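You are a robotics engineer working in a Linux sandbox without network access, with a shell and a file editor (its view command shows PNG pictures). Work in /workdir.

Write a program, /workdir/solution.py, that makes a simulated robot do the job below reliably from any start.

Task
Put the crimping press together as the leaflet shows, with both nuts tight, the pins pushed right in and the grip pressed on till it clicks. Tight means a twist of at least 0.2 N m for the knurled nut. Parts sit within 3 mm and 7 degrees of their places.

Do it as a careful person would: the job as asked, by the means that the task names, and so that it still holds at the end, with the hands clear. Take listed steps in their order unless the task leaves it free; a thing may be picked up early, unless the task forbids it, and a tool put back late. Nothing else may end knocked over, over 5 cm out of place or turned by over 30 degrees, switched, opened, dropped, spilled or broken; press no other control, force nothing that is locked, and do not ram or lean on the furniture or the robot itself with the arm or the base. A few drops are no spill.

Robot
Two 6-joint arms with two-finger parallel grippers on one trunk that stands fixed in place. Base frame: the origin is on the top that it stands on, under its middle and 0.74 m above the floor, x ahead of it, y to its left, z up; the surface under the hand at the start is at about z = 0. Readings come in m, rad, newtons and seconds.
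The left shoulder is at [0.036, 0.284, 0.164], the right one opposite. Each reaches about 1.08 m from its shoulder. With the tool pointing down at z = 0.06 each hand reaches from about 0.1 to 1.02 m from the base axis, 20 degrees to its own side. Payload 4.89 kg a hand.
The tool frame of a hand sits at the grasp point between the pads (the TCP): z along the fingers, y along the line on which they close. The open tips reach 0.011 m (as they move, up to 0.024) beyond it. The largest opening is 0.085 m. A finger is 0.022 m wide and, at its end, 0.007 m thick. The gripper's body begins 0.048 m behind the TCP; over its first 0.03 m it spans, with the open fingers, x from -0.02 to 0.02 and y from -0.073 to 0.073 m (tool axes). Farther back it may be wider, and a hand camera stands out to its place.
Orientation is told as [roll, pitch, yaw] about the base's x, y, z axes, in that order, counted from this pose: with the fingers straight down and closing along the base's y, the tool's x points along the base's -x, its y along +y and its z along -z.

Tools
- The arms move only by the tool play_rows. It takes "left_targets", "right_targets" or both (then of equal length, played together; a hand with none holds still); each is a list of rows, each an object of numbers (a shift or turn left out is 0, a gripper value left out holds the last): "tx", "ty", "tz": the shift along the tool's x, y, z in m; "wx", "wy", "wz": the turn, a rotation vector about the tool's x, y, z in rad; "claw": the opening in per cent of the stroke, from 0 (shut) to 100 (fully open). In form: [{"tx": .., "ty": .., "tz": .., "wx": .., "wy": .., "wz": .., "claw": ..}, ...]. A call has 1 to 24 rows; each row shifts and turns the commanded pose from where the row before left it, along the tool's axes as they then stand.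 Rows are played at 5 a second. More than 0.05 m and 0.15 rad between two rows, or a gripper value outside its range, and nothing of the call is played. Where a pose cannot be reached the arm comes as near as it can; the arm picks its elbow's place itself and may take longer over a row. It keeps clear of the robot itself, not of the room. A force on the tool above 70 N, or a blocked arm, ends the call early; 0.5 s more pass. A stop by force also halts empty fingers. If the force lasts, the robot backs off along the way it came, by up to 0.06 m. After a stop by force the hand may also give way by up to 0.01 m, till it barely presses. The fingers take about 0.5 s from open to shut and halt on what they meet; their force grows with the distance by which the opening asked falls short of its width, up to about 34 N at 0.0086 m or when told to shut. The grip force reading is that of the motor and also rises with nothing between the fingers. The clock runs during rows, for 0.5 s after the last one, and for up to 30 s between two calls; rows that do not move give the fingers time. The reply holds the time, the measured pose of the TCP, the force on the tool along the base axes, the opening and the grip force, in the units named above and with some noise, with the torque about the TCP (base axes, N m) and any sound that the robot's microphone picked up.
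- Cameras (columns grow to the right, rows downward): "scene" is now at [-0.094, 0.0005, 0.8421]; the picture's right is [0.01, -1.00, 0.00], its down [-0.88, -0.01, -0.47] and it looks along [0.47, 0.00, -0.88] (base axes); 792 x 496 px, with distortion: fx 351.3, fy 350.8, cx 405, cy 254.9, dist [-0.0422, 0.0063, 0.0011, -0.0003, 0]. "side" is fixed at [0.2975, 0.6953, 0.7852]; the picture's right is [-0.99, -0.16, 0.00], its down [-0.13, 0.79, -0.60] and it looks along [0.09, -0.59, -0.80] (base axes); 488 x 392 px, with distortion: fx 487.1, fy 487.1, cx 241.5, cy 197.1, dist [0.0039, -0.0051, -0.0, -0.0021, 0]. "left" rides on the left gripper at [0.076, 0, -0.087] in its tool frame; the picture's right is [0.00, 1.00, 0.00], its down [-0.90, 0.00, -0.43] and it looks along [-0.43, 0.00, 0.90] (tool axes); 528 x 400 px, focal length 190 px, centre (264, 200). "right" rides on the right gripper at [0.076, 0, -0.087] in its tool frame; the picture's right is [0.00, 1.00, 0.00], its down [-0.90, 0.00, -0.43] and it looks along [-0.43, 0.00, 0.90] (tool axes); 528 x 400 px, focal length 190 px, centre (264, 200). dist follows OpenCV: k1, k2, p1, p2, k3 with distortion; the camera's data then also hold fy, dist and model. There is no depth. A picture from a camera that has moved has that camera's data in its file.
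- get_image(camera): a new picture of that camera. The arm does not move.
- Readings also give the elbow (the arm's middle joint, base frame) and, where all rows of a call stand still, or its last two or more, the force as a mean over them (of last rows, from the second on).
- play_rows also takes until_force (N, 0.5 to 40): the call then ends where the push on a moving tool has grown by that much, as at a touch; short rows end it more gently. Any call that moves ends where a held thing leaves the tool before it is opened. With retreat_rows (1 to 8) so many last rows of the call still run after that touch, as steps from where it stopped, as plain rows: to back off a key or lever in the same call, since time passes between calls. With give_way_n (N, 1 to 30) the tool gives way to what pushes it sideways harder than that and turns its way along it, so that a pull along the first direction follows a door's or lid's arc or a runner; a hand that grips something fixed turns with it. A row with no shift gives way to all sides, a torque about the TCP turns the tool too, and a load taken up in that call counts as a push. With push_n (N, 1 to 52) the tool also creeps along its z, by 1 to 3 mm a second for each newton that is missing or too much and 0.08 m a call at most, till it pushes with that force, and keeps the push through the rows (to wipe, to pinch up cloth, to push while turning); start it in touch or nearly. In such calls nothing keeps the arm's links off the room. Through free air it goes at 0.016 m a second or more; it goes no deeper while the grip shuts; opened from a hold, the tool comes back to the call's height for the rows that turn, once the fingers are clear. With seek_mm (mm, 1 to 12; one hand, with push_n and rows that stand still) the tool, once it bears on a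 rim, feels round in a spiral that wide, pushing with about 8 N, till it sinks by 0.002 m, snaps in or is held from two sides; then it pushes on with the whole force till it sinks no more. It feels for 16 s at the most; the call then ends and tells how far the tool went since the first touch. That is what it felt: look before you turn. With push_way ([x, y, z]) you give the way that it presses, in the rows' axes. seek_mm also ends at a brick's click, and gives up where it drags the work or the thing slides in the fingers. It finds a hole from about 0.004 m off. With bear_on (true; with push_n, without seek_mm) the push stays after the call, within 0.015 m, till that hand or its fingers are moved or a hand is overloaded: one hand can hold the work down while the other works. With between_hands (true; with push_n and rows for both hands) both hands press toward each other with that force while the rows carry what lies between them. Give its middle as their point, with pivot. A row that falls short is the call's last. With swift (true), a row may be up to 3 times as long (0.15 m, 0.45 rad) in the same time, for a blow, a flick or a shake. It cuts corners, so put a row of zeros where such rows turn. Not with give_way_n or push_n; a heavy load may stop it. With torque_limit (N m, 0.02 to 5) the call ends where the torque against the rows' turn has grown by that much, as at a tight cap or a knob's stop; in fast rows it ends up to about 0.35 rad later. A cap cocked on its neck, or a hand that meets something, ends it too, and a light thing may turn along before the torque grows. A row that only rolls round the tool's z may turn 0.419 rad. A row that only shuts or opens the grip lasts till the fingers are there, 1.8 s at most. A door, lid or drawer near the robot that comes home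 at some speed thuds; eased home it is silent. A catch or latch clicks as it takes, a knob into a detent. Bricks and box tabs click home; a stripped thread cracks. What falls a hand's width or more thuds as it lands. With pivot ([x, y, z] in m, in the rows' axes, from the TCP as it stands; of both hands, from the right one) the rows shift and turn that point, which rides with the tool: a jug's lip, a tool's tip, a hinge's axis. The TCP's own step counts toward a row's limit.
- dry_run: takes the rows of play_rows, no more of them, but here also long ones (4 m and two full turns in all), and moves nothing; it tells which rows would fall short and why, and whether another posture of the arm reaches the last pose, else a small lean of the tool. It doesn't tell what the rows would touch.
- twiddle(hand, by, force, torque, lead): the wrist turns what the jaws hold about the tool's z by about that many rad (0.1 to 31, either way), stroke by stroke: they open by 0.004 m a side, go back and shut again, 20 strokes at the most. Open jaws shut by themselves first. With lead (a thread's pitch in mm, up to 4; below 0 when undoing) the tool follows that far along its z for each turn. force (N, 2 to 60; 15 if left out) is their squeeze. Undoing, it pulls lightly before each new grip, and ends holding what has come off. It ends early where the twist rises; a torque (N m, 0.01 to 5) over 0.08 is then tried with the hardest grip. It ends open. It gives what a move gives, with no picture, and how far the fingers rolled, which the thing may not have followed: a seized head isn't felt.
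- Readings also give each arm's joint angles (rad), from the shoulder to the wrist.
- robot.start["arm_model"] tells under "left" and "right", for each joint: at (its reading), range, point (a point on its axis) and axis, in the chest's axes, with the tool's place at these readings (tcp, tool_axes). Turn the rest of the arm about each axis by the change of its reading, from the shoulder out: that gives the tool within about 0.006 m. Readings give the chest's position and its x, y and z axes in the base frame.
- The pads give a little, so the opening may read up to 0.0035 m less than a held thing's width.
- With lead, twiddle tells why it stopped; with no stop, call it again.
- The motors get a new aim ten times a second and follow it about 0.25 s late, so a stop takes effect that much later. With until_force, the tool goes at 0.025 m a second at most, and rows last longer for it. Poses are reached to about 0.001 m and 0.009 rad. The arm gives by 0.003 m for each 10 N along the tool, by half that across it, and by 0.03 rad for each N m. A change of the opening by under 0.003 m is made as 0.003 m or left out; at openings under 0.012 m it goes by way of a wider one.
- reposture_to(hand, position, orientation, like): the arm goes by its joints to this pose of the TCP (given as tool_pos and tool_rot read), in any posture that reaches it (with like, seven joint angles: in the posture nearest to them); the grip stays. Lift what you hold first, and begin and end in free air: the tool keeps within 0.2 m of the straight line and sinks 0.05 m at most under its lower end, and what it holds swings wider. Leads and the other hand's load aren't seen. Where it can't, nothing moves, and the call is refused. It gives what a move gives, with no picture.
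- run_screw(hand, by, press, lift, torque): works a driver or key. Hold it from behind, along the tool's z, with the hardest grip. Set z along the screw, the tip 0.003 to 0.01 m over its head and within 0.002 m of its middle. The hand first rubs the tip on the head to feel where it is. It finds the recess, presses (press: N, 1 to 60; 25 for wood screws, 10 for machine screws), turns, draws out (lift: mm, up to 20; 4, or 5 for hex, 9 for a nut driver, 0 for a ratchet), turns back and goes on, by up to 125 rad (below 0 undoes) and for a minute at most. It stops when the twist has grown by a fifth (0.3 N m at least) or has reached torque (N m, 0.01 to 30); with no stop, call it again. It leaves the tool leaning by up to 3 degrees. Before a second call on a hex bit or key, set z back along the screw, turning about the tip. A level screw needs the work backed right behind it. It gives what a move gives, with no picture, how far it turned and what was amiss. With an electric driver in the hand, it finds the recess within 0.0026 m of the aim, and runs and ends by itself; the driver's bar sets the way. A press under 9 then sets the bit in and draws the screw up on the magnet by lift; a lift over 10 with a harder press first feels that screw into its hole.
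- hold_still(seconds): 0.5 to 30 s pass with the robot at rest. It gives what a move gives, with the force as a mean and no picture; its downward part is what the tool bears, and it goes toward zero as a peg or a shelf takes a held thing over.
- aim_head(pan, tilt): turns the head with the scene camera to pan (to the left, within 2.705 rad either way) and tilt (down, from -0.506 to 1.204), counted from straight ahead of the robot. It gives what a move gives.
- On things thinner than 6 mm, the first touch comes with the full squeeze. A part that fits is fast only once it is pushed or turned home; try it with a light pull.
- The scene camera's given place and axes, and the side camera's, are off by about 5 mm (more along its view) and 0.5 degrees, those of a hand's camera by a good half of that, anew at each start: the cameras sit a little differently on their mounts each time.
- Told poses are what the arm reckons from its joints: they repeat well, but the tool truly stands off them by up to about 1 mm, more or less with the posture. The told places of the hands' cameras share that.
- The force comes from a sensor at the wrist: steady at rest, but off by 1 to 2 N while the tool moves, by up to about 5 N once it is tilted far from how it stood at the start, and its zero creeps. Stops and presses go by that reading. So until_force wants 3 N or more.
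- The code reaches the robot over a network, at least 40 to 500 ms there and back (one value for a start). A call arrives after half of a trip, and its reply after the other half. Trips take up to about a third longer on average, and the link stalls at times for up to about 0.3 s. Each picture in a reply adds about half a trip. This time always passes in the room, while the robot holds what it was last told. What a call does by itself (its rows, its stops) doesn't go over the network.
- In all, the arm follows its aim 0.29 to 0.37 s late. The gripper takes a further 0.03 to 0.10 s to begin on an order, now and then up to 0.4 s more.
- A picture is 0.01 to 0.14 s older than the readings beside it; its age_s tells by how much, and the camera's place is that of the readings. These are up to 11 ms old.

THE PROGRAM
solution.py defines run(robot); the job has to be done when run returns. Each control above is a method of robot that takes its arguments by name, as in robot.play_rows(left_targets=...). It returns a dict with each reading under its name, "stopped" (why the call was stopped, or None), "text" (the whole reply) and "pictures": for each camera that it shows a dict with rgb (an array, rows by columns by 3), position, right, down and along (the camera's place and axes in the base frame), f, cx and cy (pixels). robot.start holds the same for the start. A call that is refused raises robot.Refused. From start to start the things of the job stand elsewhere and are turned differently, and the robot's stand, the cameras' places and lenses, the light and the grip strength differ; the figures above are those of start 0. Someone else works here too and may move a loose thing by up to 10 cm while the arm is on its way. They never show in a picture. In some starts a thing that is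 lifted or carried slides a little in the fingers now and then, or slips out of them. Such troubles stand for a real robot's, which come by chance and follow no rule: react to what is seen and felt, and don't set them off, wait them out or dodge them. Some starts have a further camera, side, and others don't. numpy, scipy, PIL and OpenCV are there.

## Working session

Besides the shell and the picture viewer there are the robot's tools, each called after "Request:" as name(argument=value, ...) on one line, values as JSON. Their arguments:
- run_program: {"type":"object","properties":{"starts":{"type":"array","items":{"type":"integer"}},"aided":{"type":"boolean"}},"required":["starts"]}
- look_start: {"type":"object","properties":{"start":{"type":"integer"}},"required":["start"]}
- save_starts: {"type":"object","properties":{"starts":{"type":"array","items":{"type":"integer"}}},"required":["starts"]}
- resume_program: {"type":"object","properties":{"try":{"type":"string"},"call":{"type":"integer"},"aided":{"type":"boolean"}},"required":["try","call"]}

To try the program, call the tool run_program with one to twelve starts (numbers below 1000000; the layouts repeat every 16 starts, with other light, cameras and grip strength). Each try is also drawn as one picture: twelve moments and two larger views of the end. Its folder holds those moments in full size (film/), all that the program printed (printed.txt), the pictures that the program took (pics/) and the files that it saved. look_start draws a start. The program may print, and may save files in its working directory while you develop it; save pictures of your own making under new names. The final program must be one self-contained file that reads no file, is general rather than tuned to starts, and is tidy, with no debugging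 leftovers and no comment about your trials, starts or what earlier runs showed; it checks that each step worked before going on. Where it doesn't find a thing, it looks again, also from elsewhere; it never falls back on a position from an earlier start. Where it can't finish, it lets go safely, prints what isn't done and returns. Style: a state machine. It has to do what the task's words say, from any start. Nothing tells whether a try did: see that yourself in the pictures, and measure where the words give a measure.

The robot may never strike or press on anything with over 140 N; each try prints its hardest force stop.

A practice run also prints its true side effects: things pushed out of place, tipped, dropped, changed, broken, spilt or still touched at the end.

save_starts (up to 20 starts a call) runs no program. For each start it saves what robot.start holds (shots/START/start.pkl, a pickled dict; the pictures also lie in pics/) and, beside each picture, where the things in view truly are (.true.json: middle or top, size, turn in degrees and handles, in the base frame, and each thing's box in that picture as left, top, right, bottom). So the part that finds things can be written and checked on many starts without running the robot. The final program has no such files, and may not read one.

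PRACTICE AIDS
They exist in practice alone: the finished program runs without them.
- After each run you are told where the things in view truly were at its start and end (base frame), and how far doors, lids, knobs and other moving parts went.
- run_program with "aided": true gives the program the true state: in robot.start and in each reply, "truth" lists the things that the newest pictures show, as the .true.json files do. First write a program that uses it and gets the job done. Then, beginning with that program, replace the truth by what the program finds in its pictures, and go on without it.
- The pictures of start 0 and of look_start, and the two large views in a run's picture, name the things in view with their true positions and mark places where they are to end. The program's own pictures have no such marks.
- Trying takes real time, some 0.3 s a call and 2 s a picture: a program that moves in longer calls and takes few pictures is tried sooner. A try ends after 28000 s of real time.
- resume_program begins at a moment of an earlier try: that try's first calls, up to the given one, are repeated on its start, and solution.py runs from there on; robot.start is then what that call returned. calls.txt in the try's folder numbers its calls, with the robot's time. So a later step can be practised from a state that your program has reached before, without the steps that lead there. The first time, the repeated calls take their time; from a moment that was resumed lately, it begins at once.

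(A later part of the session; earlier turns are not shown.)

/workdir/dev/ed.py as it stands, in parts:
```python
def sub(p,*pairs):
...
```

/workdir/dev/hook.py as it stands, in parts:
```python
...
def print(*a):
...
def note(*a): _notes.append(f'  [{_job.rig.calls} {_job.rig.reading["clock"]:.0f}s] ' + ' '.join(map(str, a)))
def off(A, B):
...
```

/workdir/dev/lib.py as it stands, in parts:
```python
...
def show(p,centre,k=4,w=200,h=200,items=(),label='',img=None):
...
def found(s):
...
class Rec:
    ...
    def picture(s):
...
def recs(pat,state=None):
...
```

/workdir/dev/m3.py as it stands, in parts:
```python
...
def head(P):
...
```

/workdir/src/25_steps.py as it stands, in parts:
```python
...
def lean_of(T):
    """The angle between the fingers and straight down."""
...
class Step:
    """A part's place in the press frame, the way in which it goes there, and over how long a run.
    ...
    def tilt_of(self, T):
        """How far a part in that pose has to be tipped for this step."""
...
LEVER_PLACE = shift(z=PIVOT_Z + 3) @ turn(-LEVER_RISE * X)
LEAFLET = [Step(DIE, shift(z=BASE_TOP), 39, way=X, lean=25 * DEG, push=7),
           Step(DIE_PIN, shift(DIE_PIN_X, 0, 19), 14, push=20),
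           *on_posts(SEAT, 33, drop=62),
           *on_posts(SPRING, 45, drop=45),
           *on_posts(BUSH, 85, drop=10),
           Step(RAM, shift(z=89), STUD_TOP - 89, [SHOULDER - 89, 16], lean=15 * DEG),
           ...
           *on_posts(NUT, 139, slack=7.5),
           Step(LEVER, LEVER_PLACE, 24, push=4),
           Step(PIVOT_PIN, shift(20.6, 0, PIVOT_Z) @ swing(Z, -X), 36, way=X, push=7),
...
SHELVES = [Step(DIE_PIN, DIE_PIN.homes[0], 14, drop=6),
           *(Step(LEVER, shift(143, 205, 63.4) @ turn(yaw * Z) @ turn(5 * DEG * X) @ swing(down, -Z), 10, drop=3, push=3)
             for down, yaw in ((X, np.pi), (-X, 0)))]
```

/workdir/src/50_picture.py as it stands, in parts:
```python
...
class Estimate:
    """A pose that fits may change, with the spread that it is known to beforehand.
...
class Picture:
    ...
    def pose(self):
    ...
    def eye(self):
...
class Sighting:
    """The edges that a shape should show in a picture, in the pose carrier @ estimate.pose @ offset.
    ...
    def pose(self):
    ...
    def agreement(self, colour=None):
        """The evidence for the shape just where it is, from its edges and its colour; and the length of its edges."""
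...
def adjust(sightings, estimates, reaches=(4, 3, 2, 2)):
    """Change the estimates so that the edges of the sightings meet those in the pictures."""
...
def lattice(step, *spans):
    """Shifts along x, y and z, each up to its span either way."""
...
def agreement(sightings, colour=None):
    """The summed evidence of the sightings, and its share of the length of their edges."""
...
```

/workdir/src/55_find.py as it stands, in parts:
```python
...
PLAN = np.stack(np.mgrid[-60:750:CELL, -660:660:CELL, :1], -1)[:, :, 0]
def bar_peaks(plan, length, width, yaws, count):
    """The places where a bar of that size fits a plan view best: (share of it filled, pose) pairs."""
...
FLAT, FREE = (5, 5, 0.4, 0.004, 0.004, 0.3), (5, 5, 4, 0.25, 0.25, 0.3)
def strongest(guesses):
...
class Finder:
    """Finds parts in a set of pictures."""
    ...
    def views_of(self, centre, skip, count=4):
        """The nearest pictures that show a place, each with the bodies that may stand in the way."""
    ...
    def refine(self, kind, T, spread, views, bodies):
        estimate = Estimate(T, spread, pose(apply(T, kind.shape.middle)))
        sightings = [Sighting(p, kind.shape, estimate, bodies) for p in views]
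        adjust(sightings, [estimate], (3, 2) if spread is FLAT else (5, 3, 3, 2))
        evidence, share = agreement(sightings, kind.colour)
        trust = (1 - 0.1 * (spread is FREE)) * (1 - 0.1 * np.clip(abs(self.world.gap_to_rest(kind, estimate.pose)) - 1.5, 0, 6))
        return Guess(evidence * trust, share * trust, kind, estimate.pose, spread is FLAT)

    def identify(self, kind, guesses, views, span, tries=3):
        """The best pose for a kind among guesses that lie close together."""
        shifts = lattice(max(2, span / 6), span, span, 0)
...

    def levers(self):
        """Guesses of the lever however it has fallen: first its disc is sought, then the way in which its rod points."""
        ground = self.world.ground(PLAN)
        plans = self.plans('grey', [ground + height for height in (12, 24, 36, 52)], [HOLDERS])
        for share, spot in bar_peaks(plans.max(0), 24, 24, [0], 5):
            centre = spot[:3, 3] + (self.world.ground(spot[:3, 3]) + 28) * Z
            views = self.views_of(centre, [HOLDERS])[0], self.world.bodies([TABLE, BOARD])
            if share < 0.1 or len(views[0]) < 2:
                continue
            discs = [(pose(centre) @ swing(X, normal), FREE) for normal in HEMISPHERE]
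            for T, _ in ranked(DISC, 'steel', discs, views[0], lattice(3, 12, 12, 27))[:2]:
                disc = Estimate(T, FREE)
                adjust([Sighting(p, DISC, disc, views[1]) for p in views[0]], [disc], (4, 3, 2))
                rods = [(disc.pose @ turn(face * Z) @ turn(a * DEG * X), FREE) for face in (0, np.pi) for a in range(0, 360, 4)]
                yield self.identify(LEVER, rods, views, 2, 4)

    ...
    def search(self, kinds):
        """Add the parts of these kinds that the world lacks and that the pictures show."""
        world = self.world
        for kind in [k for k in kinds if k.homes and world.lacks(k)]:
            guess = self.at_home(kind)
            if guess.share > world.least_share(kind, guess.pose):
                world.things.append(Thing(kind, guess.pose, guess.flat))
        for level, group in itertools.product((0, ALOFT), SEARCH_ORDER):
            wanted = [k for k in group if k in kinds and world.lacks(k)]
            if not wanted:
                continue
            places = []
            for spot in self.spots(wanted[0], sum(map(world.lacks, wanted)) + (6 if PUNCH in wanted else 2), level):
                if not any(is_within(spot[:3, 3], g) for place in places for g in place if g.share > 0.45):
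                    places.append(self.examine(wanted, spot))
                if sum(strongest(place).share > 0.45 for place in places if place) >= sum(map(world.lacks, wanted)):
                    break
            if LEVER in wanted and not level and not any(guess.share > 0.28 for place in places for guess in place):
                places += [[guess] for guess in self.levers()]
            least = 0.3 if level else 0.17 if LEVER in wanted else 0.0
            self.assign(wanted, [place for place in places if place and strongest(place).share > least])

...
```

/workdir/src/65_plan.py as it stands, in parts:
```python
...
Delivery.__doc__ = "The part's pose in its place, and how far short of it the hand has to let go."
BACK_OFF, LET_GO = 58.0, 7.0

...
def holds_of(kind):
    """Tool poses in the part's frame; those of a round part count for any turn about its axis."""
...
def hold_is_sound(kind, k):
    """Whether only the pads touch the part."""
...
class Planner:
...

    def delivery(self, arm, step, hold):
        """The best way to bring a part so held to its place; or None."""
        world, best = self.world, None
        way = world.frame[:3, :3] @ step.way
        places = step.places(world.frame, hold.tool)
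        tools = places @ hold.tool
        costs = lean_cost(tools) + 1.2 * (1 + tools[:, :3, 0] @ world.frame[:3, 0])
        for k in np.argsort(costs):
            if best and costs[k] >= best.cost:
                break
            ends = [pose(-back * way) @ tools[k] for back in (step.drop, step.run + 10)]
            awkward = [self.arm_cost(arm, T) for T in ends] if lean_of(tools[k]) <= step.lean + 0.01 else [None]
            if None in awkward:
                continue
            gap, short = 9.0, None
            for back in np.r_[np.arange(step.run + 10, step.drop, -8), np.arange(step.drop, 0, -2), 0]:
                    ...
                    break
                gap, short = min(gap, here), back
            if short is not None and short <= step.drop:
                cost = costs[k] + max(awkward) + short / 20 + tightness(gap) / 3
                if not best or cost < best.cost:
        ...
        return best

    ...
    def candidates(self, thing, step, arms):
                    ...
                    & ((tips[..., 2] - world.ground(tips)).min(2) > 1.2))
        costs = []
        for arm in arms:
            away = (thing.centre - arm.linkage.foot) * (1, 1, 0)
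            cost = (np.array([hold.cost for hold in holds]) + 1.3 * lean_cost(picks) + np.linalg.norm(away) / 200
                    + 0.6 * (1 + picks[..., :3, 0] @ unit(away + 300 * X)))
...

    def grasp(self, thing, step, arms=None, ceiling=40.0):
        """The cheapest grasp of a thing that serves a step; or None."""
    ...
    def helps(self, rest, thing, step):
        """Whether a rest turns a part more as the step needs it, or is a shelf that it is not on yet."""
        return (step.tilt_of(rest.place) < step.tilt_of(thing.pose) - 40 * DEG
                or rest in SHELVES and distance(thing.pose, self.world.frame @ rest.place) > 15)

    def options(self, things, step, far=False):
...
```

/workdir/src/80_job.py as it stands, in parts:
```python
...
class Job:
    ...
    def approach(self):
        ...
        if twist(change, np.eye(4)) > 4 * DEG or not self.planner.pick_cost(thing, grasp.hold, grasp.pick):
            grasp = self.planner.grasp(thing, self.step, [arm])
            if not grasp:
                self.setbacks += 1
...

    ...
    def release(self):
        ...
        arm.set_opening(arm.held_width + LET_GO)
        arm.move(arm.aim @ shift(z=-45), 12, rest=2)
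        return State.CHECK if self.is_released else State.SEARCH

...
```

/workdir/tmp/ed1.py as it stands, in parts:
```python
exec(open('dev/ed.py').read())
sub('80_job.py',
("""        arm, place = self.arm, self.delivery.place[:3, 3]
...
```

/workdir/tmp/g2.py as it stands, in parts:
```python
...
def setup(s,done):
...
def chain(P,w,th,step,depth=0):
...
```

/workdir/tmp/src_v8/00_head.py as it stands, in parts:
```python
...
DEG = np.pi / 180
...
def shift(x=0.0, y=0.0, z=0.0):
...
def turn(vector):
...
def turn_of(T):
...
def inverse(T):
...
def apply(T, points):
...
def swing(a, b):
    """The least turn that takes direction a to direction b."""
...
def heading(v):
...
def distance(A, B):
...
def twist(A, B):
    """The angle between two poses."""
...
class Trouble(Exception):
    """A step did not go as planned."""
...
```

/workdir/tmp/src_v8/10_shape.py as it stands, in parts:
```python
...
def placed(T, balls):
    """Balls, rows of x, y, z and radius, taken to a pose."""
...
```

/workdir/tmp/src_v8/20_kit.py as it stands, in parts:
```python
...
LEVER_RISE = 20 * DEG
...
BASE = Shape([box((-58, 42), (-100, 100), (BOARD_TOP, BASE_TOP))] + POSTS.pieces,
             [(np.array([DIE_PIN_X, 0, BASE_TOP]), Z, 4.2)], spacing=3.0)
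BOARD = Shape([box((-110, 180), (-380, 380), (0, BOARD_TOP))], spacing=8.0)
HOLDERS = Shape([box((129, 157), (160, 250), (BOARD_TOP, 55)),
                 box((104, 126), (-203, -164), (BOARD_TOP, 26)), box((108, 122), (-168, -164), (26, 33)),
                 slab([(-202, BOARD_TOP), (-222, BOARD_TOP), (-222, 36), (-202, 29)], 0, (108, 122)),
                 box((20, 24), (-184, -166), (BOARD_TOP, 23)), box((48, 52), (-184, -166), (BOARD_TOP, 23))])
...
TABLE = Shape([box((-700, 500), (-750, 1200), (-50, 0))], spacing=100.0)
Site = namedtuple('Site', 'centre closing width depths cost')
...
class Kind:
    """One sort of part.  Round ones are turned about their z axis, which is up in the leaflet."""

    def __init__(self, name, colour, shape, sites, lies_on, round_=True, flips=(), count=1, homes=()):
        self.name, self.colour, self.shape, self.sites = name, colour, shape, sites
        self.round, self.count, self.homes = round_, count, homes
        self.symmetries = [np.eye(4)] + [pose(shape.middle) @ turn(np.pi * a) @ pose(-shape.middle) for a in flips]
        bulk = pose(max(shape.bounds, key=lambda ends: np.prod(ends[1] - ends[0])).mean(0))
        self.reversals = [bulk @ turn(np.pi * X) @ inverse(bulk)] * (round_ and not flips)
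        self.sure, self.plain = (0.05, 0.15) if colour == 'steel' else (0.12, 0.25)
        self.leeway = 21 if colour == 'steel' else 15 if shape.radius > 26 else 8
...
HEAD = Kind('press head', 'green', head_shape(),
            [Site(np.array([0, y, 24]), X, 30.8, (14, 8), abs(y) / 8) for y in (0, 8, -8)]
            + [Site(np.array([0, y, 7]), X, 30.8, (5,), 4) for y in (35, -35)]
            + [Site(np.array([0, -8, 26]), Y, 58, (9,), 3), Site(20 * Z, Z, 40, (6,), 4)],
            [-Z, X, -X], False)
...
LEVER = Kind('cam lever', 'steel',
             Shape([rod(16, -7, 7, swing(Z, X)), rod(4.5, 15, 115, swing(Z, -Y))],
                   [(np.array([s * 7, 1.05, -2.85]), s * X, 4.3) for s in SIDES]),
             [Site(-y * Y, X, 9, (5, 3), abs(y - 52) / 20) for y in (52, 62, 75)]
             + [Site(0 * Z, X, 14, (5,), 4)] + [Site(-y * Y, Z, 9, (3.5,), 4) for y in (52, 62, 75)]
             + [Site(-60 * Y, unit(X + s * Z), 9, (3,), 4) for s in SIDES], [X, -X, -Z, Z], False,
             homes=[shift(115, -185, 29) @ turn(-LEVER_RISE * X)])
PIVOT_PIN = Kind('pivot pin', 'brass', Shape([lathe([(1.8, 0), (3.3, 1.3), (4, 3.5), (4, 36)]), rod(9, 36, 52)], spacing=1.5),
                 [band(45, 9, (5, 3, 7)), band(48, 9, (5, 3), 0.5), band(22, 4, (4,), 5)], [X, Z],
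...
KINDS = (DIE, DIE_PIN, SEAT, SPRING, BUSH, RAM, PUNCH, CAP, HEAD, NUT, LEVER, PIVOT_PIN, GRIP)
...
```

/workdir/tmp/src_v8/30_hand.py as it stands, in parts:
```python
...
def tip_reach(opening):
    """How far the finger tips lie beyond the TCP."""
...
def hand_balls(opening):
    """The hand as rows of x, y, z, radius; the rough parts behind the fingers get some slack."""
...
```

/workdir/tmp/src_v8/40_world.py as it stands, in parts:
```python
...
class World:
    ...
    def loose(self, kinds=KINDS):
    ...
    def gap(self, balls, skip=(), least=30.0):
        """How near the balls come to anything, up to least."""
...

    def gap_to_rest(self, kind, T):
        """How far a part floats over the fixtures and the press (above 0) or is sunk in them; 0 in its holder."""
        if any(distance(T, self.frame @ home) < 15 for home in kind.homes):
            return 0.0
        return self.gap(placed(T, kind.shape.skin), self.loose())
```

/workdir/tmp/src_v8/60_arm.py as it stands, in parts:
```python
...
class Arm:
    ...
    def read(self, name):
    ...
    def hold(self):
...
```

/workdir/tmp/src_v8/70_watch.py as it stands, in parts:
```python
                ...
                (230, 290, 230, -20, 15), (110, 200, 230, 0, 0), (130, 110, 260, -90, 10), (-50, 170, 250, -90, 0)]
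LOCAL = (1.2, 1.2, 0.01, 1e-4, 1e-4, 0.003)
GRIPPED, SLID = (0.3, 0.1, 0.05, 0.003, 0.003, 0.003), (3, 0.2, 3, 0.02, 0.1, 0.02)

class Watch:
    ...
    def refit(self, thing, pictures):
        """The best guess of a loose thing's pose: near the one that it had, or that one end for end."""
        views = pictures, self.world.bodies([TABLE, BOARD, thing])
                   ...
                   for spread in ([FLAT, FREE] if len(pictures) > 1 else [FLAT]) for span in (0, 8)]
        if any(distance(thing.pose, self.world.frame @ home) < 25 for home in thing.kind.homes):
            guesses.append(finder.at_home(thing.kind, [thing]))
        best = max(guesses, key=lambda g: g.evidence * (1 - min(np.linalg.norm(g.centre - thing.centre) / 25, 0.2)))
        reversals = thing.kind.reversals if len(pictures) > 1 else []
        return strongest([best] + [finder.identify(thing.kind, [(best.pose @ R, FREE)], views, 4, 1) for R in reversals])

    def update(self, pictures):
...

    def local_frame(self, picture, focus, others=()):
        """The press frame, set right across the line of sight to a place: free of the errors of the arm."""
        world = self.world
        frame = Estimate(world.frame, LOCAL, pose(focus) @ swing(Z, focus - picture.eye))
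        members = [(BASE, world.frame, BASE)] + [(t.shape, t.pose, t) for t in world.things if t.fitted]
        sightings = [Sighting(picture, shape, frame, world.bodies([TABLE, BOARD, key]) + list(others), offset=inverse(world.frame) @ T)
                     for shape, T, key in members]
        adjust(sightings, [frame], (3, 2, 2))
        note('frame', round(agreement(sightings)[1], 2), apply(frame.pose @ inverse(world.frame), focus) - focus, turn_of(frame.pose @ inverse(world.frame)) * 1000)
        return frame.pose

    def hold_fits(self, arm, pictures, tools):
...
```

```bash
cd /workdir && export OMP_NUM_THREADS=1 && cat > tmp/l7.py <<'EOF'
exec(open('/workdir/dev/lib.py').read())
ims=[]
for s in (300,301,302,304,305,308,309,310,311):
    rs=recs(f'030_start{s}'); groups=[list(g) for k,g in itertools.groupby(rs,lambda r:r.state)]
    for g0,g in zip(groups,groups[1:]):
        if g[0].state!='approach' or g[0].l['target'] is None or KINDS[g[0].l['target']] is not LEVER or g0[0].state!='search' or g[0].call>520 and s==300: continue
        w=g[0].world; th=w.loose([LEVER])[0]; out=[]
        for pics in ([r.picture for r in g0[-3:]],[r.picture for r in g]):
            bodies=w.bodies([TABLE,BOARD,th]); f=Finder(w,pics)
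            G=strongest(f.refine(LEVER,th.pose,sp,pics,bodies) for sp in (FLAT,FREE))
            d=[Sighting(p,LEVER.shape,Estimate(G.pose),bodies).agreement()[0]-Sighting(p,LEVER.shape,Estimate(G.pose@turn(np.pi*Y)),bodies).agreement()[0] for p in pics]
            out.append((round(G.share,2),np.round(d).tolist()))
        print(s,g[0].call,'hole up' if th.pose[2,2]<-0.5 else 'hole down' if th.pose[2,2]>0.5 else 'flat',out,flush=True)
        p=pics[0]; ims.append(show(p,G.pose[:3,3],3,170,170,[(LEVER.shape,G.pose)],f'{s} {g[0].call}'))
ims+=[0*ims[0]]*(-len(ims)%8)
cv2.imwrite('/workdir/tmp/a.png',np.vstack([np.hstack(ims[i:i+8]) for i in range(0,len(ims),8)]))
EOF
python3 tmp/l7.py
```

```text
300 435 flat [(np.float64(0.3), [2.0, 13.0, 15.0]), (np.float64(0.32), [28.0, 22.0])]
300 456 hole up [(np.float64(0.29), [-0.0, -16.0, -12.0]), (np.float64(0.33), [-24.0, 0.0])]
300 479 flat [(np.float64(0.22), [18.0, 10.0, 8.0]), (np.float64(0.29), [11.0, 6.0])]
300 506 flat [(np.float64(0.33), [8.0, 8.0, 12.0]), (np.float64(0.36), [4.0, 10.0])]
302 417 hole down [(np.float64(0.22), [0.0, 13.0, 10.0]), (np.float64(0.03), [-2.0, -0.0])]
302 427 hole down [(np.float64(0.31), [0.0, 13.0, 15.0]), (np.float64(0.31), [12.0, -0.0])]
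304 467 flat [(np.float64(0.21), [7.0, 1.0, -2.0]), (np.float64(0.03), [-1.0, -1.0])]
304 494 flat [(np.float64(0.31), [10.0, 15.0, 16.0]), (np.float64(0.32), [9.0, 7.0])]
304 518 flat [(np.float64(0.33), [11.0, 12.0, 6.0]), (np.float64(0.35), [10.0, 9.0])]
304 539 hole down [(np.float64(0.23), [3.0, 13.0, 11.0]), (np.float64(0.4), [23.0, -0.0])]
305 553 hole down [(np.float64(0.23), [-0.0, 13.0, 1.0]), (np.float64(0.4), [25.0, 0.0])]
308 398 hole up [(np.float64(0.3), [12.0, 0.0, 23.0]), (np.float64(0.35), [0.0, 15.0])]
308 420 flat [(np.float64(0.26), [19.0, 17.0, 10.0]), (np.float64(0.27), [18.0, 24.0])]
308 448 flat [(np.float64(0.3), [14.0, 12.0, 3.0]), (np.float64(0.22), [6.0, 3.0])]
308 469 hole down [(np.float64(0.29), [-0.0, 12.0, 12.0]), (np.float64(0.41), [22.0, -0.0])]
309 389 hole down [(np.float64(0.36), [14.0, 13.0, 11.0]), (np.float64(0.31), [17.0, 0.0])]
310 400 flat [(np.float64(0.35), [14.0, 38.0, 8.0]), (np.float64(0.29), [8.0, 12.0])]
310 423 flat [(np.float64(0.29), [14.0, 8.0, 1.0]), (np.float64(0.29), [20.0, 1.0])]
310 443 hole down [(np.float64(0.27), [-0.0, 15.0, 8.0]), (np.float64(0.31), [22.0, 0.0])]
311 385 hole up [(np.float64(0.28), [12.0, 12.0, -0.0]), (np.float64(0.18), [0.0, 8.0])]
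311 406 flat [(np.float64(0.19), [10.0, 8.0, 8.0]), (np.float64(0.36), [12.0, 11.0])]
311 433 flat [(np.float64(0.32), [14.0, 12.0, 11.0]), (np.float64(0.31), [20.0, 4.0])]
311 453 hole down [(np.float64(0.23), [0.0, 12.0, -0.0]), (np.float64(0.33), [21.0, 0.0])]
```

View /workdir/tmp/a.png

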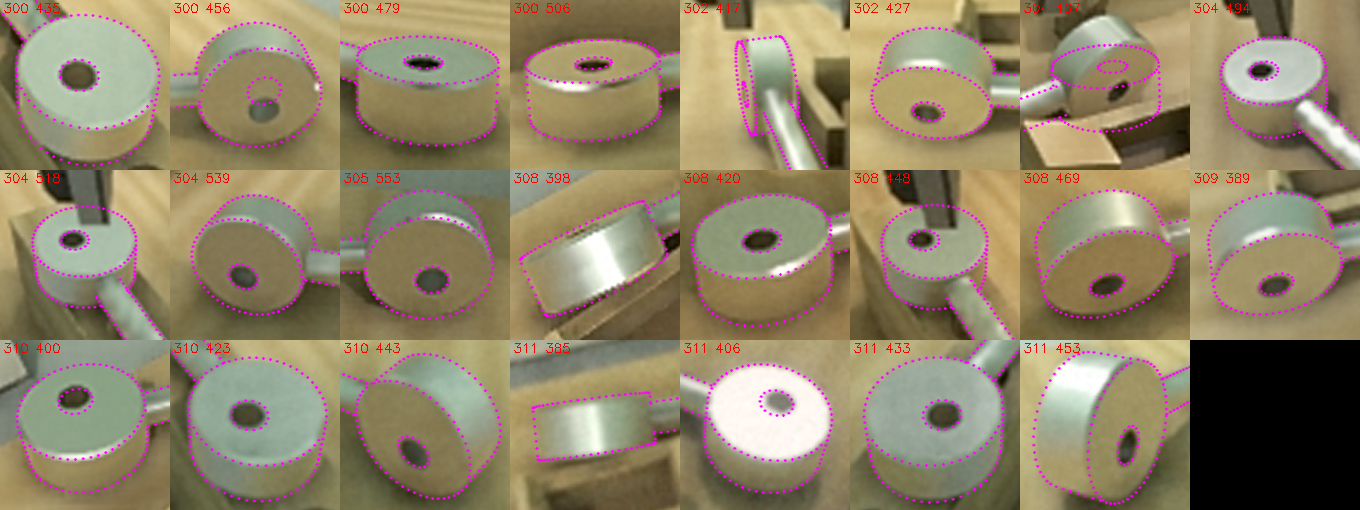

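```bash
cd /workdir && cp -r src tmp/src_v9a && cat > tmp/edit.py <<'EOF'
exec(open('dev/ed.py').read())
sub('20_kit.py',
('''    """One sort of part.  Round ones are turned about their z axis, which is up in the leaflet."""

    def __init__(self, name, colour, shape, sites, lies_on, round_=True, flips=(), count=1, homes=()):
''','''    """One sort of part.  Round ones are turned about their z axis, which is up in the leaflet.

    It looks the same after half a turn about one of the flips; after one of the lookalikes it is easily mistaken.
    """

    def __init__(self, name, colour, shape, sites, lies_on, round_=True, flips=(), count=1, homes=(), lookalikes=()):
'''),
("""        self.reversals = [bulk @ turn(np.pi * X) @ inverse(bulk)] * (round_ and not flips)
""","""        self.lookalikes = list(lookalikes) + [bulk @ turn(np.pi * X) @ inverse(bulk)] * (round_ and not flips)
"""),
("""             + [Site(0 * Z, X, 14, (5,), 4)] + [Site(-y * Y, Z, 9, (3.5,), 4) for y in (52, 62, 75)]
""","""             + [Site(z * Z, X, 14, (4,), 4) for z in (10, 0)] + [Site(-y * Y, Z, 9, (3.5,), 4) for y in (52, 62, 75)]
"""),
("""             homes=[shift(115, -185, 29) @ turn(-LEVER_RISE * X)])
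""","""             homes=[shift(115, -185, 29) @ turn(-LEVER_RISE * X)], lookalikes=[turn(a * DEG * Y) for a in range(30, 180, 30)])
"""))
sub('25_steps.py',("Step(LEVER, LEVER_PLACE, 24, push=4)","Step(LEVER, LEVER_PLACE, 24, drop=8, push=4)"))
sub('40_world.py',
("""    def gap_to_rest(self, kind, T):
        \"\"\"How far a part floats over the fixtures and the press (above 0) or is sunk in them; 0 in its holder.\"\"\"
        if any(distance(T, self.frame @ home) < 15 for home in kind.homes):
            return 0.0
        return self.gap(placed(T, kind.shape.skin), self.loose())
""","""    def is_home(self, kind, T, within, angle_=np.pi):
        return any(distance(T, self.frame @ home) < within and twist(T, self.frame @ home) <= angle_ for home in kind.homes)

    def gap_to_rest(self, kind, T):
        \"\"\"How far a part floats over the fixtures and the press (above 0) or is sunk in them; 0 in its holder.\"\"\"
        return 0.0 if self.is_home(kind, T, 15) else self.gap(placed(T, kind.shape.skin), self.loose())

    def move_to(self, frame):
        \"\"\"The board has been pushed, with all that is on it.\"\"\"
        for thing in self.things:
            thing.pose = frame @ inverse(self.frame) @ thing.pose
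        self.frame = frame
"""))
sub('55_find.py',
("""        evidence, share = agreement(sightings, kind.colour)
        trust =""","""        evidence, share = agreement(sightings, kind.colour)
        if kind is LEVER:
            hole_across = agreement([Sighting(p, kind.shape, estimate, bodies, offset=turn(np.pi * Y)) for p in views], kind.colour)
            if hole_across[0] > evidence + 7:
                (evidence, share), estimate.pose = hole_across, estimate.pose @ turn(np.pi * Y)
        trust ="""))
sub('70_watch.py',
('''near the one that it had, or that one end for end."""''','''near the one that it had, or one that looks like it."""'''),
("""        if any(distance(thing.pose, self.world.frame @ home) < 25 for home in thing.kind.homes):
""","""        if self.world.is_home(thing.kind, thing.pose, 25):
"""),
("""        reversals = thing.kind.reversals if len(pictures) > 1 else []
        return strongest([best] + [finder.identify(thing.kind, [(best.pose @ R, FREE)], views, 4, 1) for R in reversals])
""","""        lookalikes = thing.kind.lookalikes if len(pictures) > 1 else []
        return strongest([best] + [finder.identify(thing.kind, [(best.pose @ R, FREE)], views, 4, 1) for R in lookalikes])
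"""),
("""    def local_frame(self, picture, focus, others=()):
        \"\"\"The press frame, set right across the line of sight to a place: free of the errors of the arm.\"\"\"
        world = self.world
        frame = Estimate(world.frame, LOCAL, pose(focus) @ swing(Z, focus - picture.eye))
        members = [(BASE, world.frame, BASE)] + [(t.shape, t.pose, t) for t in world.things if t.fitted]
        sightings = [Sighting(picture, shape, frame, world.bodies([TABLE, BOARD, key]) + list(others), offset=inverse(world.frame) @ T)
                     for shape, T, key in members]
        adjust(sightings, [frame], (3, 2, 2))
        note('frame', round(agreement(sightings)[1], 2), apply(frame.pose @ inverse(world.frame), focus) - focus, turn_of(frame.pose @ inverse(world.frame)) * 1000)
        return frame.pose
""","""    def press_sightings(self, picture, frame, others):
        \"\"\"Sightings of the base and the parts fitted to it, for an estimate of the press frame.\"\"\"
        world = self.world
        members = [(BASE, world.frame, BASE)] + [(t.shape, t.pose, t) for t in world.things if t.fitted]
        change = frame.pose @ inverse(world.frame)
        return [Sighting(picture, shape, frame, [(body, change @ B) for body, B in world.bodies([TABLE, BOARD, key])] + list(others),
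                         offset=inverse(world.frame) @ T) for shape, T, key in members]

    def pushed_frame(self, picture, others):
        \"\"\"The frame in which the press shows plainly, if it has been pushed a little; or None.\"\"\"
        def fit(yaw):
            T, shifts = self.world.frame @ turn(yaw * DEG * Z), lattice(2, 30, 30, 0)
            support = sum(s.support(shifts, every=3) for s in self.press_sightings(picture, Estimate(T), others))
            frame = Estimate(pose(shifts[support.argmax()]) @ T, PUSHED)
            adjust(self.press_sightings(picture, frame, others), [frame])
            return agreement(self.press_sightings(picture, frame, others))[1], frame.pose

        share, frame = max(map(fit, range(-6, 7, 2)), key=lambda found: found[0])
        note('pushed', round(share, 2), off(self.world.frame, frame))
        return frame if share > 0.18 else None

    def local_frame(self, picture, focus, others=()):
        \"\"\"The press frame, set right across the line of sight to a place: free of the errors of the arm.\"\"\"
        world = self.world
        frame = Estimate(world.frame, LOCAL, pose(focus) @ swing(Z, focus - picture.eye))
        sightings = self.press_sightings(picture, frame, others)
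        adjust(sightings, [frame], (3, 2, 2))
        note('frame', round(agreement(sightings)[1], 2), apply(frame.pose @ inverse(world.frame), focus) - focus, turn_of(frame.pose @ inverse(world.frame)) * 1000)
        pushed = self.pushed_frame(picture, others) if agreement(sightings)[1] < -0.03 else None
        if pushed is not None:
            world.move_to(pushed)
            raise Trouble('the press has been pushed')
        return frame.pose
"""),
("""LOCAL = (1.2, 1.2, 0.01, 1e-4, 1e-4, 0.003)
""","""LOCAL, PUSHED = (1.2, 1.2, 0.01, 1e-4, 1e-4, 0.003), (5, 5, 0.01, 1e-4, 1e-4, 0.03)
"""))
sub('65_plan.py',
("""            if short is not None and short <= step.drop:
                cost =""","""            if short is not None and short <= step.drop and self.can_withdraw(pose(-short * way) @ tools[k], hold):
                cost ="""),
("""    def delivery(self, arm, step, hold):
""","""    def can_withdraw(self, T, hold):
        balls = hand_balls(round(hold.width + LET_GO))
        return all(self.world.gap(placed(T @ shift(z=-back), balls), least=1.0) > 0.5 for back in np.linspace(0, WITHDRAW, 5)[1:])

    def delivery(self, arm, step, hold):
"""),
("BACK_OFF, LET_GO = 58.0, 7.0","BACK_OFF, WITHDRAW, LET_GO = 58.0, 45.0, 7.0"),
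("""        costs = []
        for arm in arms:
            away = (thing.centre - arm.linkage.foot) * (1, 1, 0)
            cost = (np.array([hold.cost for hold in holds]) + 1.3""","""        # Only a hold on its flat faces sets a lever straight that is not just as its holder kept it.
        is_askew = kind is LEVER and not world.is_home(kind, thing.pose, 4, 4 * DEG)
        own, costs = np.array([hold.cost + 6 * (is_askew and hold.width < 10) for hold in holds]), []
        for arm in arms:
            away = (thing.centre - arm.linkage.foot) * (1, 1, 0)
            cost = (own + 1.3"""))
sub('80_job.py',
("""            grasp = self.planner.grasp(thing, self.step, [arm])
            if not grasp:""","""            grasp = twist(change, np.eye(4)) < 45 * DEG and self.planner.grasp(thing, self.step, [arm])
            if not grasp:"""))
s=open('src/80_job.py').read().replace('shift(z=-45)','shift(z=-WITHDRAW)'); open('src/80_job.py','w').write(s)
EOF
python3 tmp/edit.py; grep -n "reversals" src/* dev/*.py | head; grep -n "def twist" -A3 src/00_head.py; export OMP_NUM_THREADS=1; (python3 tmp/l6.py 0 1 12 14 > tmp/o1.txt 2>&1 &  python3 tmp/l6.py 15 16 17 > tmp/o2.txt 2>&1; wait); cat tmp/o1.txt tmp/o2.txt; cat tmp/t8.py
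```

```text
78:def twist(A, B):
79-    """The angle between two poses."""
80-    return np.arccos(np.clip(((A[:3, :3] * B[:3, :3]).sum() - 1) / 2, -1, 1))
81-
0 [  64. -199.   17.] axis [-0.01  0.02 -1.  ] rod [ 0.27 -0.96 -0.02] Rl16h4(1>5)+Rl24h5(46>46)+l11h5(6>20) 7s
1 [  89. -172.   25.] axis [ 1.   -0.06 -0.  ] rod [-0.06 -0.99 -0.1 ] r12h0(6>20) 2s
12 [143. 205.  63.] axis [ 0.05 -0.08 -1.  ] rod [-0.    1.   -0.08] Rl23h4(48>45)+l9h4(26>0) 2s
14 [ 115. -185.   29.] axis [ 1. -0. -0.] rod [-0.   -0.94  0.34] r3h0(0>0) 0s
15 [ 26. -57.  54.] axis [ 0.97  0.05 -0.24] rod [-0.04 -0.94 -0.34] r14h0(18>30) 5s
16 [ 53. -74.  24.] axis [ 1.   -0.08 -0.03] rod [-0.07 -0.99  0.1 ] r11h0(5>10) 1s
17 [ 121. -184.   37.] axis [ 0.62 -0.17 -0.76] rod [ 0.   -0.98  0.21] r16h0(51>10) 1s
exec(open('dev/lib.py').read())
for s in map(int,sys.argv[1:]):
    G=pickle.load(open(f'tmp/cal{s}.pkl','rb'))[0]; rig=Rig(FakeRobot(s)); w=rig.world=World(G,FEET); w.things=found(s); P=Planner(rig)
    print('start',s); T0=time.time()
    for st in LEAFLET:
        t=time.time(); loose=w.loose([st.kind])
        if not loose: print('  ',st.kind.name,'not found'); continue
        loose=sorted(loose,key=lambda t: distance(t.pose, G@st.place))
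        for th,way,ceil in P.options(loose,st):
            g=P.grasp(th,way,ceiling=ceil)
            if g: break
        tag='REST'*isinstance(way,Rest)
        if not g: print('  ',st.kind.name,'NONE',th.centre,round(time.time()-t,1))
        else:
            end=g.delivery.place@g.hold.tool
            if g.cost>11 or tag or time.time()-t>8: print(f"   {st.kind.name:15s} {tag} {g.arm.side[0]} cost {g.cost:.1f} hold {g.hold.cost:.1f} w{g.hold.width:.0f}+{g.opening-g.hold.width:.0f} pick lean {lean_of(g.pick)/DEG:.0f} yaw {heading(-g.pick[:3,0])/DEG:.0f} | end lean {lean_of(end)/DEG:.0f} yaw {heading(-end[:3,0])/DEG:.0f} short {g.delivery.short} dc {g.delivery.cost:.1f} t {time.time()-t:.1f} at {th.centre.round()}",flush=True)
        th.pose=G@st.place; th.fitted=True
    print('   total',round(time.time()-T0))
```

```bash
cd /workdir && export OMP_NUM_THREADS=1 && cat > tmp/l8.py <<'EOF'
__name__='m'
exec(open('/workdir/tmp/g2.py').read())
rig,w,P=setup(2,14); step=LEAFLET[14]
for k,h in enumerate(holds_of(LEVER)):
    if h.width==14 and h.cost<6 and lean_of(step.place@h.tool)<0.4 and h.tool[0,1]>0 and hold_is_sound(LEVER,k):
        d=[P.delivery(a,step,h) for a in rig.arms]
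        tip=apply(h.tool,tip_reach(14)*Z)
        print(k,h.cost,tip.round(1),round(lean_of(step.place@h.tool)/DEG),[x and (round(x.cost,1),x.short) for x in d])
EOF
python3 tmp/l8.py
```

```text
3410 4.0 [0. 0. 6.] 20 [None, None]
3411 5.4 [0.  5.5 6. ] 20 [None, None]
3412 5.4 [ 0.  -5.5  6. ] 20 [(np.float64(3.7), np.int64(8)), (np.float64(4.9), np.int64(8))]
3420 4.0 [0.  0.7 6.1] 10 [None, None]
3421 5.4 [0.  6.1 7. ] 10 [(np.float64(2.8), np.int64(8)), (np.float64(3.7), np.int64(8))]
3422 5.4 [ 0.  -4.7  5.1] 10 [(np.float64(2.5), np.int64(8)), (np.float64(3.4), np.int64(8))]
3430 4.0 [0.  1.4 6.2] 0 [(np.float64(1.6), np.int64(8)), (np.float64(2.2), np.int64(8))]
3431 5.4 [0.  6.5 8.1] 0 [(np.float64(1.6), np.int64(8)), (np.float64(2.3), np.int64(8))]
3432 5.4 [ 0.  -3.8  4.4] 0 [(np.float64(1.6), np.int64(8)), (np.float64(2.2), np.int64(8))]
3440 4.0 [0.  2.  6.5] 10 [None, None]
3441 5.4 [0.  6.8 9.3] 10 [(np.float64(2.2), np.int64(8)), (np.float64(2.6), np.int64(8))]
3442 5.4 [ 0.  -2.8  3.8] 10 [None, None]
3450 4.0 [0.  2.6 6.9] 20 [None, None]
3451 5.4 [ 0.   6.8 10.5] 20 [(np.float64(3.1), np.int64(8)), (np.float64(3.2), np.int64(8))]
3452 5.4 [ 0.  -1.6  3.4] 20 [None, None]
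4130 4.0 [ 0.  0. -4.] 20 [None, None]
4131 5.4 [ 0.   5.5 -4. ] 20 [None, None]
4132 5.4 [ 0.  -5.5 -4. ] 20 [None, None]
4140 4.0 [ 0.   0.7 -3.9] 10 [None, None]
4141 5.4 [ 0.   6.1 -3. ] 10 [None, None]
4142 5.4 [ 0.  -4.7 -4.9] 10 [None, None]
4150 4.0 [ 0.   1.4 -3.8] 0 [None, None]
4151 5.4 [ 0.   6.5 -1.9] 0 [None, None]
4152 5.4 [ 0.  -3.8 -5.6] 0 [None, None]
4160 4.0 [ 0.   2.  -3.5] 10 [None, None]
4161 5.4 [ 0.   6.8 -0.7] 10 [None, None]
4162 5.4 [ 0.  -2.8 -6.2] 10 [None, None]
4170 4.0 [ 0.   2.6 -3.1] 20 [None, None]
4171 5.4 [0.  6.8 0.5] 20 [None, None]
4172 5.4 [ 0.  -1.6 -6.6] 20 [None, None]
```

```bash
cd /workdir && cat > tmp/edit.py <<'EOF'
exec(open('dev/ed.py').read())
sub('20_kit.py',("[Site(z * Z, X, 14, (4,), 4) for z in (10, 0)]","[Site(z * Z, X, 14, (4,), 3) for z in (10, 0)]"))
sub('65_plan.py',("hold.cost + 6 * (is_askew","hold.cost + 8 * (is_askew"),
("""        \"\"\"Whether a rest turns a part more as the step needs it, or is a shelf that it is not on yet.\"\"\"
        return (step.tilt_of(rest.place) < step.tilt_of(thing.pose) - 40 * DEG
                or rest in SHELVES and distance(thing.pose, self.world.frame @ rest.place) > 15)
""","""        \"\"\"Whether a rest turns a tipped part more as the step needs it, or is a shelf that it is not on yet.\"\"\"
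        is_new_shelf = rest in SHELVES and distance(thing.pose, self.world.frame @ rest.place) > 15
        return step.tilt_of(thing.pose) > 40 * DEG + (0 if is_new_shelf else step.tilt_of(rest.place))
"""))
EOF
python3 tmp/edit.py; export OMP_NUM_THREADS=1; (python3 tmp/l6.py 0 1 12 14 > tmp/o1.txt 2>&1 &  python3 tmp/l6.py 15 16 17 > tmp/o2.txt 2>&1; wait); cat tmp/o1.txt tmp/o2.txt
cat > tmp/l9.py <<'EOF'
exec(open('/workdir/dev/lib.py').read())
for r in recs('030_start300'):
    if 470<r.call<545 and r.state in('align','search'):
        w=r.world; wa=r.watch; old=w.frame; t=time.time()
        try: wa.local_frame(r.picture,apply(w.frame,100*Z)); res='same'
        except Trouble as e: res=f'moved {w.frame[:3,3]} {heading(w.frame[:3,0])/DEG:.1f}'
        print(r.call,r.state,res,f'{time.time()-t:.1f}s',flush=True)
EOF
python3 tmp/l9.py; cat runs/0{2[3-5],30}*/notes.txt | grep -E '\] frame ' | awk '{for(i=1;i<=NF;i++) if($i=="frame") print $(i+1)}' | sort -n | uniq -c | head -30
```

```text
0 [  64. -199.   17.] axis [-0.01  0.02 -1.  ] rod [ 0.27 -0.96 -0.02] Rl18h4(1>5)+Rl26h5(46>46)+l10h4(6>20) 7s
1 [  89. -172.   25.] axis [ 1.   -0.06 -0.  ] rod [-0.06 -0.99 -0.1 ] r13h4(6>20) 2s
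12 [143. 205.  63.] axis [ 0.05 -0.08 -1.  ] rod [-0.    1.   -0.08] Rl25h4(48>45)+l8h3(26>0) 2s
14 [ 115. -185.   29.] axis [ 1. -0. -0.] rod [-0.   -0.94  0.34] r3h0(0>0) 0s
15 [ 26. -57.  54.] axis [ 0.97  0.05 -0.24] rod [-0.04 -0.94 -0.34] Rr30h5(36>45)+Rl26h5(46>46)+l10h4(6>20) 19s
16 [ 53. -74.  24.] axis [ 1.   -0.08 -0.03] rod [-0.07 -0.99  0.1 ] r13h0(5>10) 1s
17 [ 121. -184.   37.] axis [ 0.62 -0.17 -0.76] rod [ 0.   -0.98  0.21] Rr23h4(14>45)+Rl24h4(45>45)+l8h3(26>0) 5s
    frame 0.0 [ 0.  0. -0.] [-0.  0.  0.]
472 search same 0.5s
    frame -0.06 [-0.59 -0.47  0.95] [ 2.06 -5.45 -1.41]
    pushed 0.26 <[12.47 -4.04 -0.01] [  0   0 -30]>
474 search moved [332.37 -68.63  -0.62] -1.7 6.9s
    frame 0.0 [-0.08  0.26 -1.15] [-0.02 -0.1  -0.02]
476 search same 0.4s
    frame -0.2 [-0.98  0.38  0.57] [0.58 0.91 0.39]
    pushed 0.29 <[11.49 -4.79 -0.01] [  0   0 -33]>
487 align moved [331.39 -69.38  -0.62] -1.9 3.6s
    frame -0.16 [1.28 0.56 0.67] [-2.89  4.09  2.1 ]
    pushed 0.2 <[12.49 -4.78 -0.  ] [  0   0 -39]>
489 align moved [332.39 -69.37  -0.62] -2.2 6.3s
    frame 0.07 [ 1.2  -0.18 -1.1 ] [-0.7  -1.31 -0.54]
499 search same 0.5s
    frame -0.1 [-0.47  0.11  0.82] [0.66 0.24 0.35]
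    pushed 0.43 <[11.5  -3.76 -0.01] [  0   0 -35]>
502 search moved [331.4  -68.34  -0.62] -2.0 4.3s
    frame -0.2 [1.11 0.21 0.04] [ 0.11 -0.56 -0.19]
    pushed 0.27 <[12.26 -4.26 -0.01] [  0   0 -38]>
504 search moved [332.16 -68.85  -0.62] -2.1 3.8s
    frame 0.0 [ 0. -0. -0.] [-0.  0.  0.]
515 align same 0.5s
    frame 0.0 [0. 0. 0.] [-0.  0. -0.]
517 align same 0.4s
    frame -0.17 [ 0.84  0.53 -1.56] [-1.97 -1.4  -1.53]
    pushed 0.31 <[12.79 -3.95 -0.01] [  0   0 -29]>
527 search moved [332.69 -68.54  -0.62] -1.7 4.5s
    frame 0.02 [-0.77 -0.08  1.81] [0.3  0.63 0.16]
530 search same 0.4s
    frame 0.02 [-1.9  -0.54  1.97] [ 0.29 -2.97 -0.53]
532 search same 0.4s
    frame -0.17 [-0.18  0.41 -0.6 ] [-1.78 -2.54 -1.16]
    pushed 0.31 <[12.04 -4.52 -0.01] [  0   0 -27]>
543 align moved [331.93 -69.1   -0.63] -1.5 4.5s
      1 -0.22
      2 -0.21
      1 -0.2
      1 -0.19
      2 -0.18
      1 -0.17
     10 0.0
      4 0.1
      1 0.13
      1 0.14
      1 0.15
      3 0.16
      3 0.17
      6 0.18
      4 0.19
      9 0.2
      9 0.21
     13 0.22
     28 0.23
     23 0.24
     34 0.25
     42 0.26
     43 0.27
     59 0.28
     76 0.29
     63 0.3
     69 0.31
     68 0.32
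     61 0.33
     75 0.34
```

```bash
cd /workdir && export OMP_NUM_THREADS=1; python3 tmp/l1.py make "cam lever" 030_start302 030_start305 030_start304 029_start139; python3 tmp/j5.py 030_start302 478 520 "cam lever" 1.5; cp tmp/a.png tmp/b.png;  python3 tmp/j5.py 030_start305 390 430 "cam lever" 1.5; python3 -c "
import cv2,numpy as np
a,b=cv2.imread('/workdir/tmp/a.png'),cv2.imread('/workdir/tmp/b.png'); cv2.imwrite('/workdir/tmp/a.png',np.vstack([b[:260],a[:260]]))"
```

```text
0 030_start302 410 [  93. -209.   20.] 96
1 030_start305 546 [  92. -310.   20.] 96
2 030_start304 488 [115. 124.  15.] 91
3 030_start304 511 [144. 253.  59.] 94
4 030_start304 531 [  9. 290.  20.] 96
```

View /workdir/tmp/a.png

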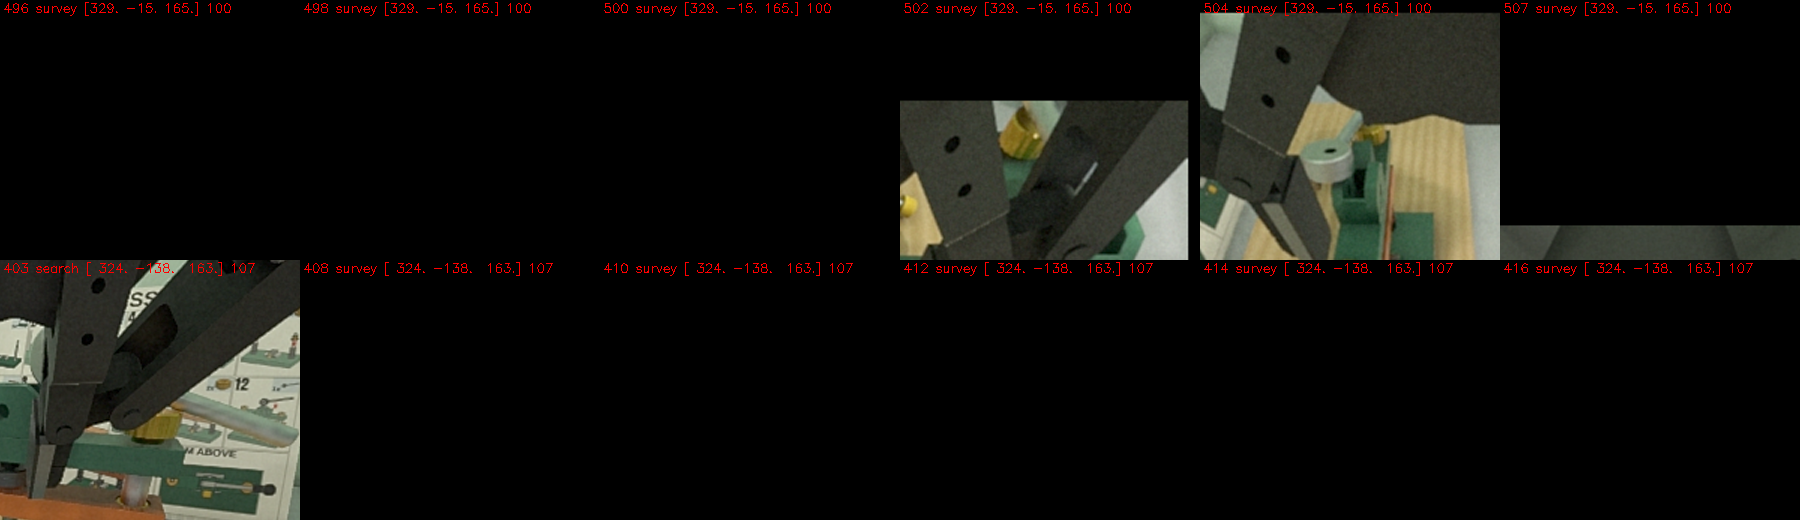

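```bash
cd /workdir && cat > tmp/edit.py <<'EOF'
exec(open('dev/ed.py').read())
sub('55_find.py',
("""    def levers(self):
        \"\"\"Guesses of the lever however it has fallen: first its disc is sought, then the way in which its rod points.\"\"\"
        ground = self.world.ground(PLAN)
        plans = self.plans('grey', [ground + height for height in (12, 24, 36, 52)], [HOLDERS])
        for share, spot in bar_peaks(plans.max(0), 24, 24, [0], 5):
            centre = spot[:3, 3] + (self.world.ground(spot[:3, 3]) + 28) * Z
            views = self.views_of(centre, [HOLDERS])[0], self.world.bodies([TABLE, BOARD])
            if share < 0.1 or len(views[0]) < 2:
                continue
""","""    def disc_spots(self, level):
        \"\"\"Where the lever's disc may be: where the pictures agree on something grey, or all along the press head.\"\"\"
        if level:
            heads = [t.pose for t in self.world.things if t.kind is HEAD and t.fitted]
            return [apply(T, np.array([0, y, 42.0])) for T in heads for y in (25, 0, -25, -50)]
        plans = self.plans('grey', [self.world.ground(PLAN) + height for height in (12, 24, 36, 52)], [HOLDERS])
        spots = [T[:3, 3] for share, T in bar_peaks(plans.max(0), 24, 24, [0], 5) if share > 0.1]
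        return [spot + (self.world.ground(spot) + 28) * Z for spot in spots]

    def levers(self, level):
        \"\"\"Guesses of the lever however it has fallen: first its disc is sought, then the way in which its rod points.\"\"\"
        for centre in self.disc_spots(level):
            views = self.views_of(centre + 12 * Z * (level > 0), [HOLDERS])[0], self.world.bodies([TABLE, BOARD])
            if len(views[0]) < 2:
                continue
"""),
("lattice(3, 12, 12, 27))[:2]:","lattice(3, 27 if level else 12, 12, 27))[:2]:"),
("if LEVER in wanted and not level and not any(","if LEVER in wanted and not any("),
("self.levers()]","self.levers(level)]"),
("least = 0.3 if level else 0.17 if LEVER in wanted else 0.0","least = 0.17 if LEVER in wanted else 0.3 * (level > 0)"))
EOF
python3 tmp/edit.py; cat > tmp/l10.py <<'EOF'
__name__='m'
exec(open('/workdir/tmp/g2.py').read())
ims=[]
for pat,a,b in (('030_start302',472,478),('030_start305',387,395),('030_start300',355,363),('030_start301',364,372)):
    rs=[r for r in recs(pat) if a<=r.call<=b]; w=rs[0].world; w.things=[t for t in w.things if t.kind is not LEVER]; pics=[r.picture for r in rs]
    f=Finder(w,pics); log=[]; t0=time.time()
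    def assign(kinds,places,orig=f.assign): log.extend(strongest(p) for p in places); orig(kinds,places)
    f.assign=assign; f.search([LEVER]); got=w.loose([LEVER])
    print(pat,[r.state for r in rs],[(g.centre.round().tolist(),round(g.evidence),round(float(g.share),2)) for g in log],[g.centre for g in got],f'{time.time()-t0:.0f}s',flush=True)
    ims+=[show(p,apply(w.frame,np.array([0,-30,160.])),1.6,300,240,[(g.shape,g.pose) for g in got],pat[-3:]) for p in pics[:3]]
    if got:
        rig,w2,P=setup(2,0); w2.frame=w.frame; w2.things=w.things; t0=time.time(); print('   ','+'.join(chain(P,w2,got[0],LEAFLET[14])),f'{time.time()-t0:.0f}s')
ims+=[0*ims[0]]*(-len(ims)%6)
cv2.imwrite('/workdir/tmp/a.png',np.vstack([np.hstack(ims[i:i+6]) for i in range(0,len(ims),6)]))
EOF
export OMP_NUM_THREADS=1; python3 tmp/l10.py
```

```text
030_start302 ['check', 'check', 'check'] [] [array([ 434.39, -193.27,   45.48])] 0s
    r4h0(0>0) 1s
030_start305 ['check', 'check', 'check'] [([367.0, -101.0, 20.0], 106, 0.23)] [array([ 367.08, -100.79,   19.57])] 29s
    NONE 3s
030_start300 ['check', 'check', 'check'] [([396.0, -164.0, 15.0], 193, 0.23)] [array([ 395.75, -164.07,   14.83])] 19s
    Rr17h4(1>5)+Rl25h4(45>45)+l8h3(26>0) 3s
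030_start301 ['check', 'check', 'check'] [([391.0, -249.0, 20.0], 88, 0.2), ([367.0, -100.0, 20.0], 80, 0.21), ([391.0, -249.0, 21.0], 128, 0.21)] [array([366.68, -99.62,  20.  ])] 14s
    NONE 1s
```

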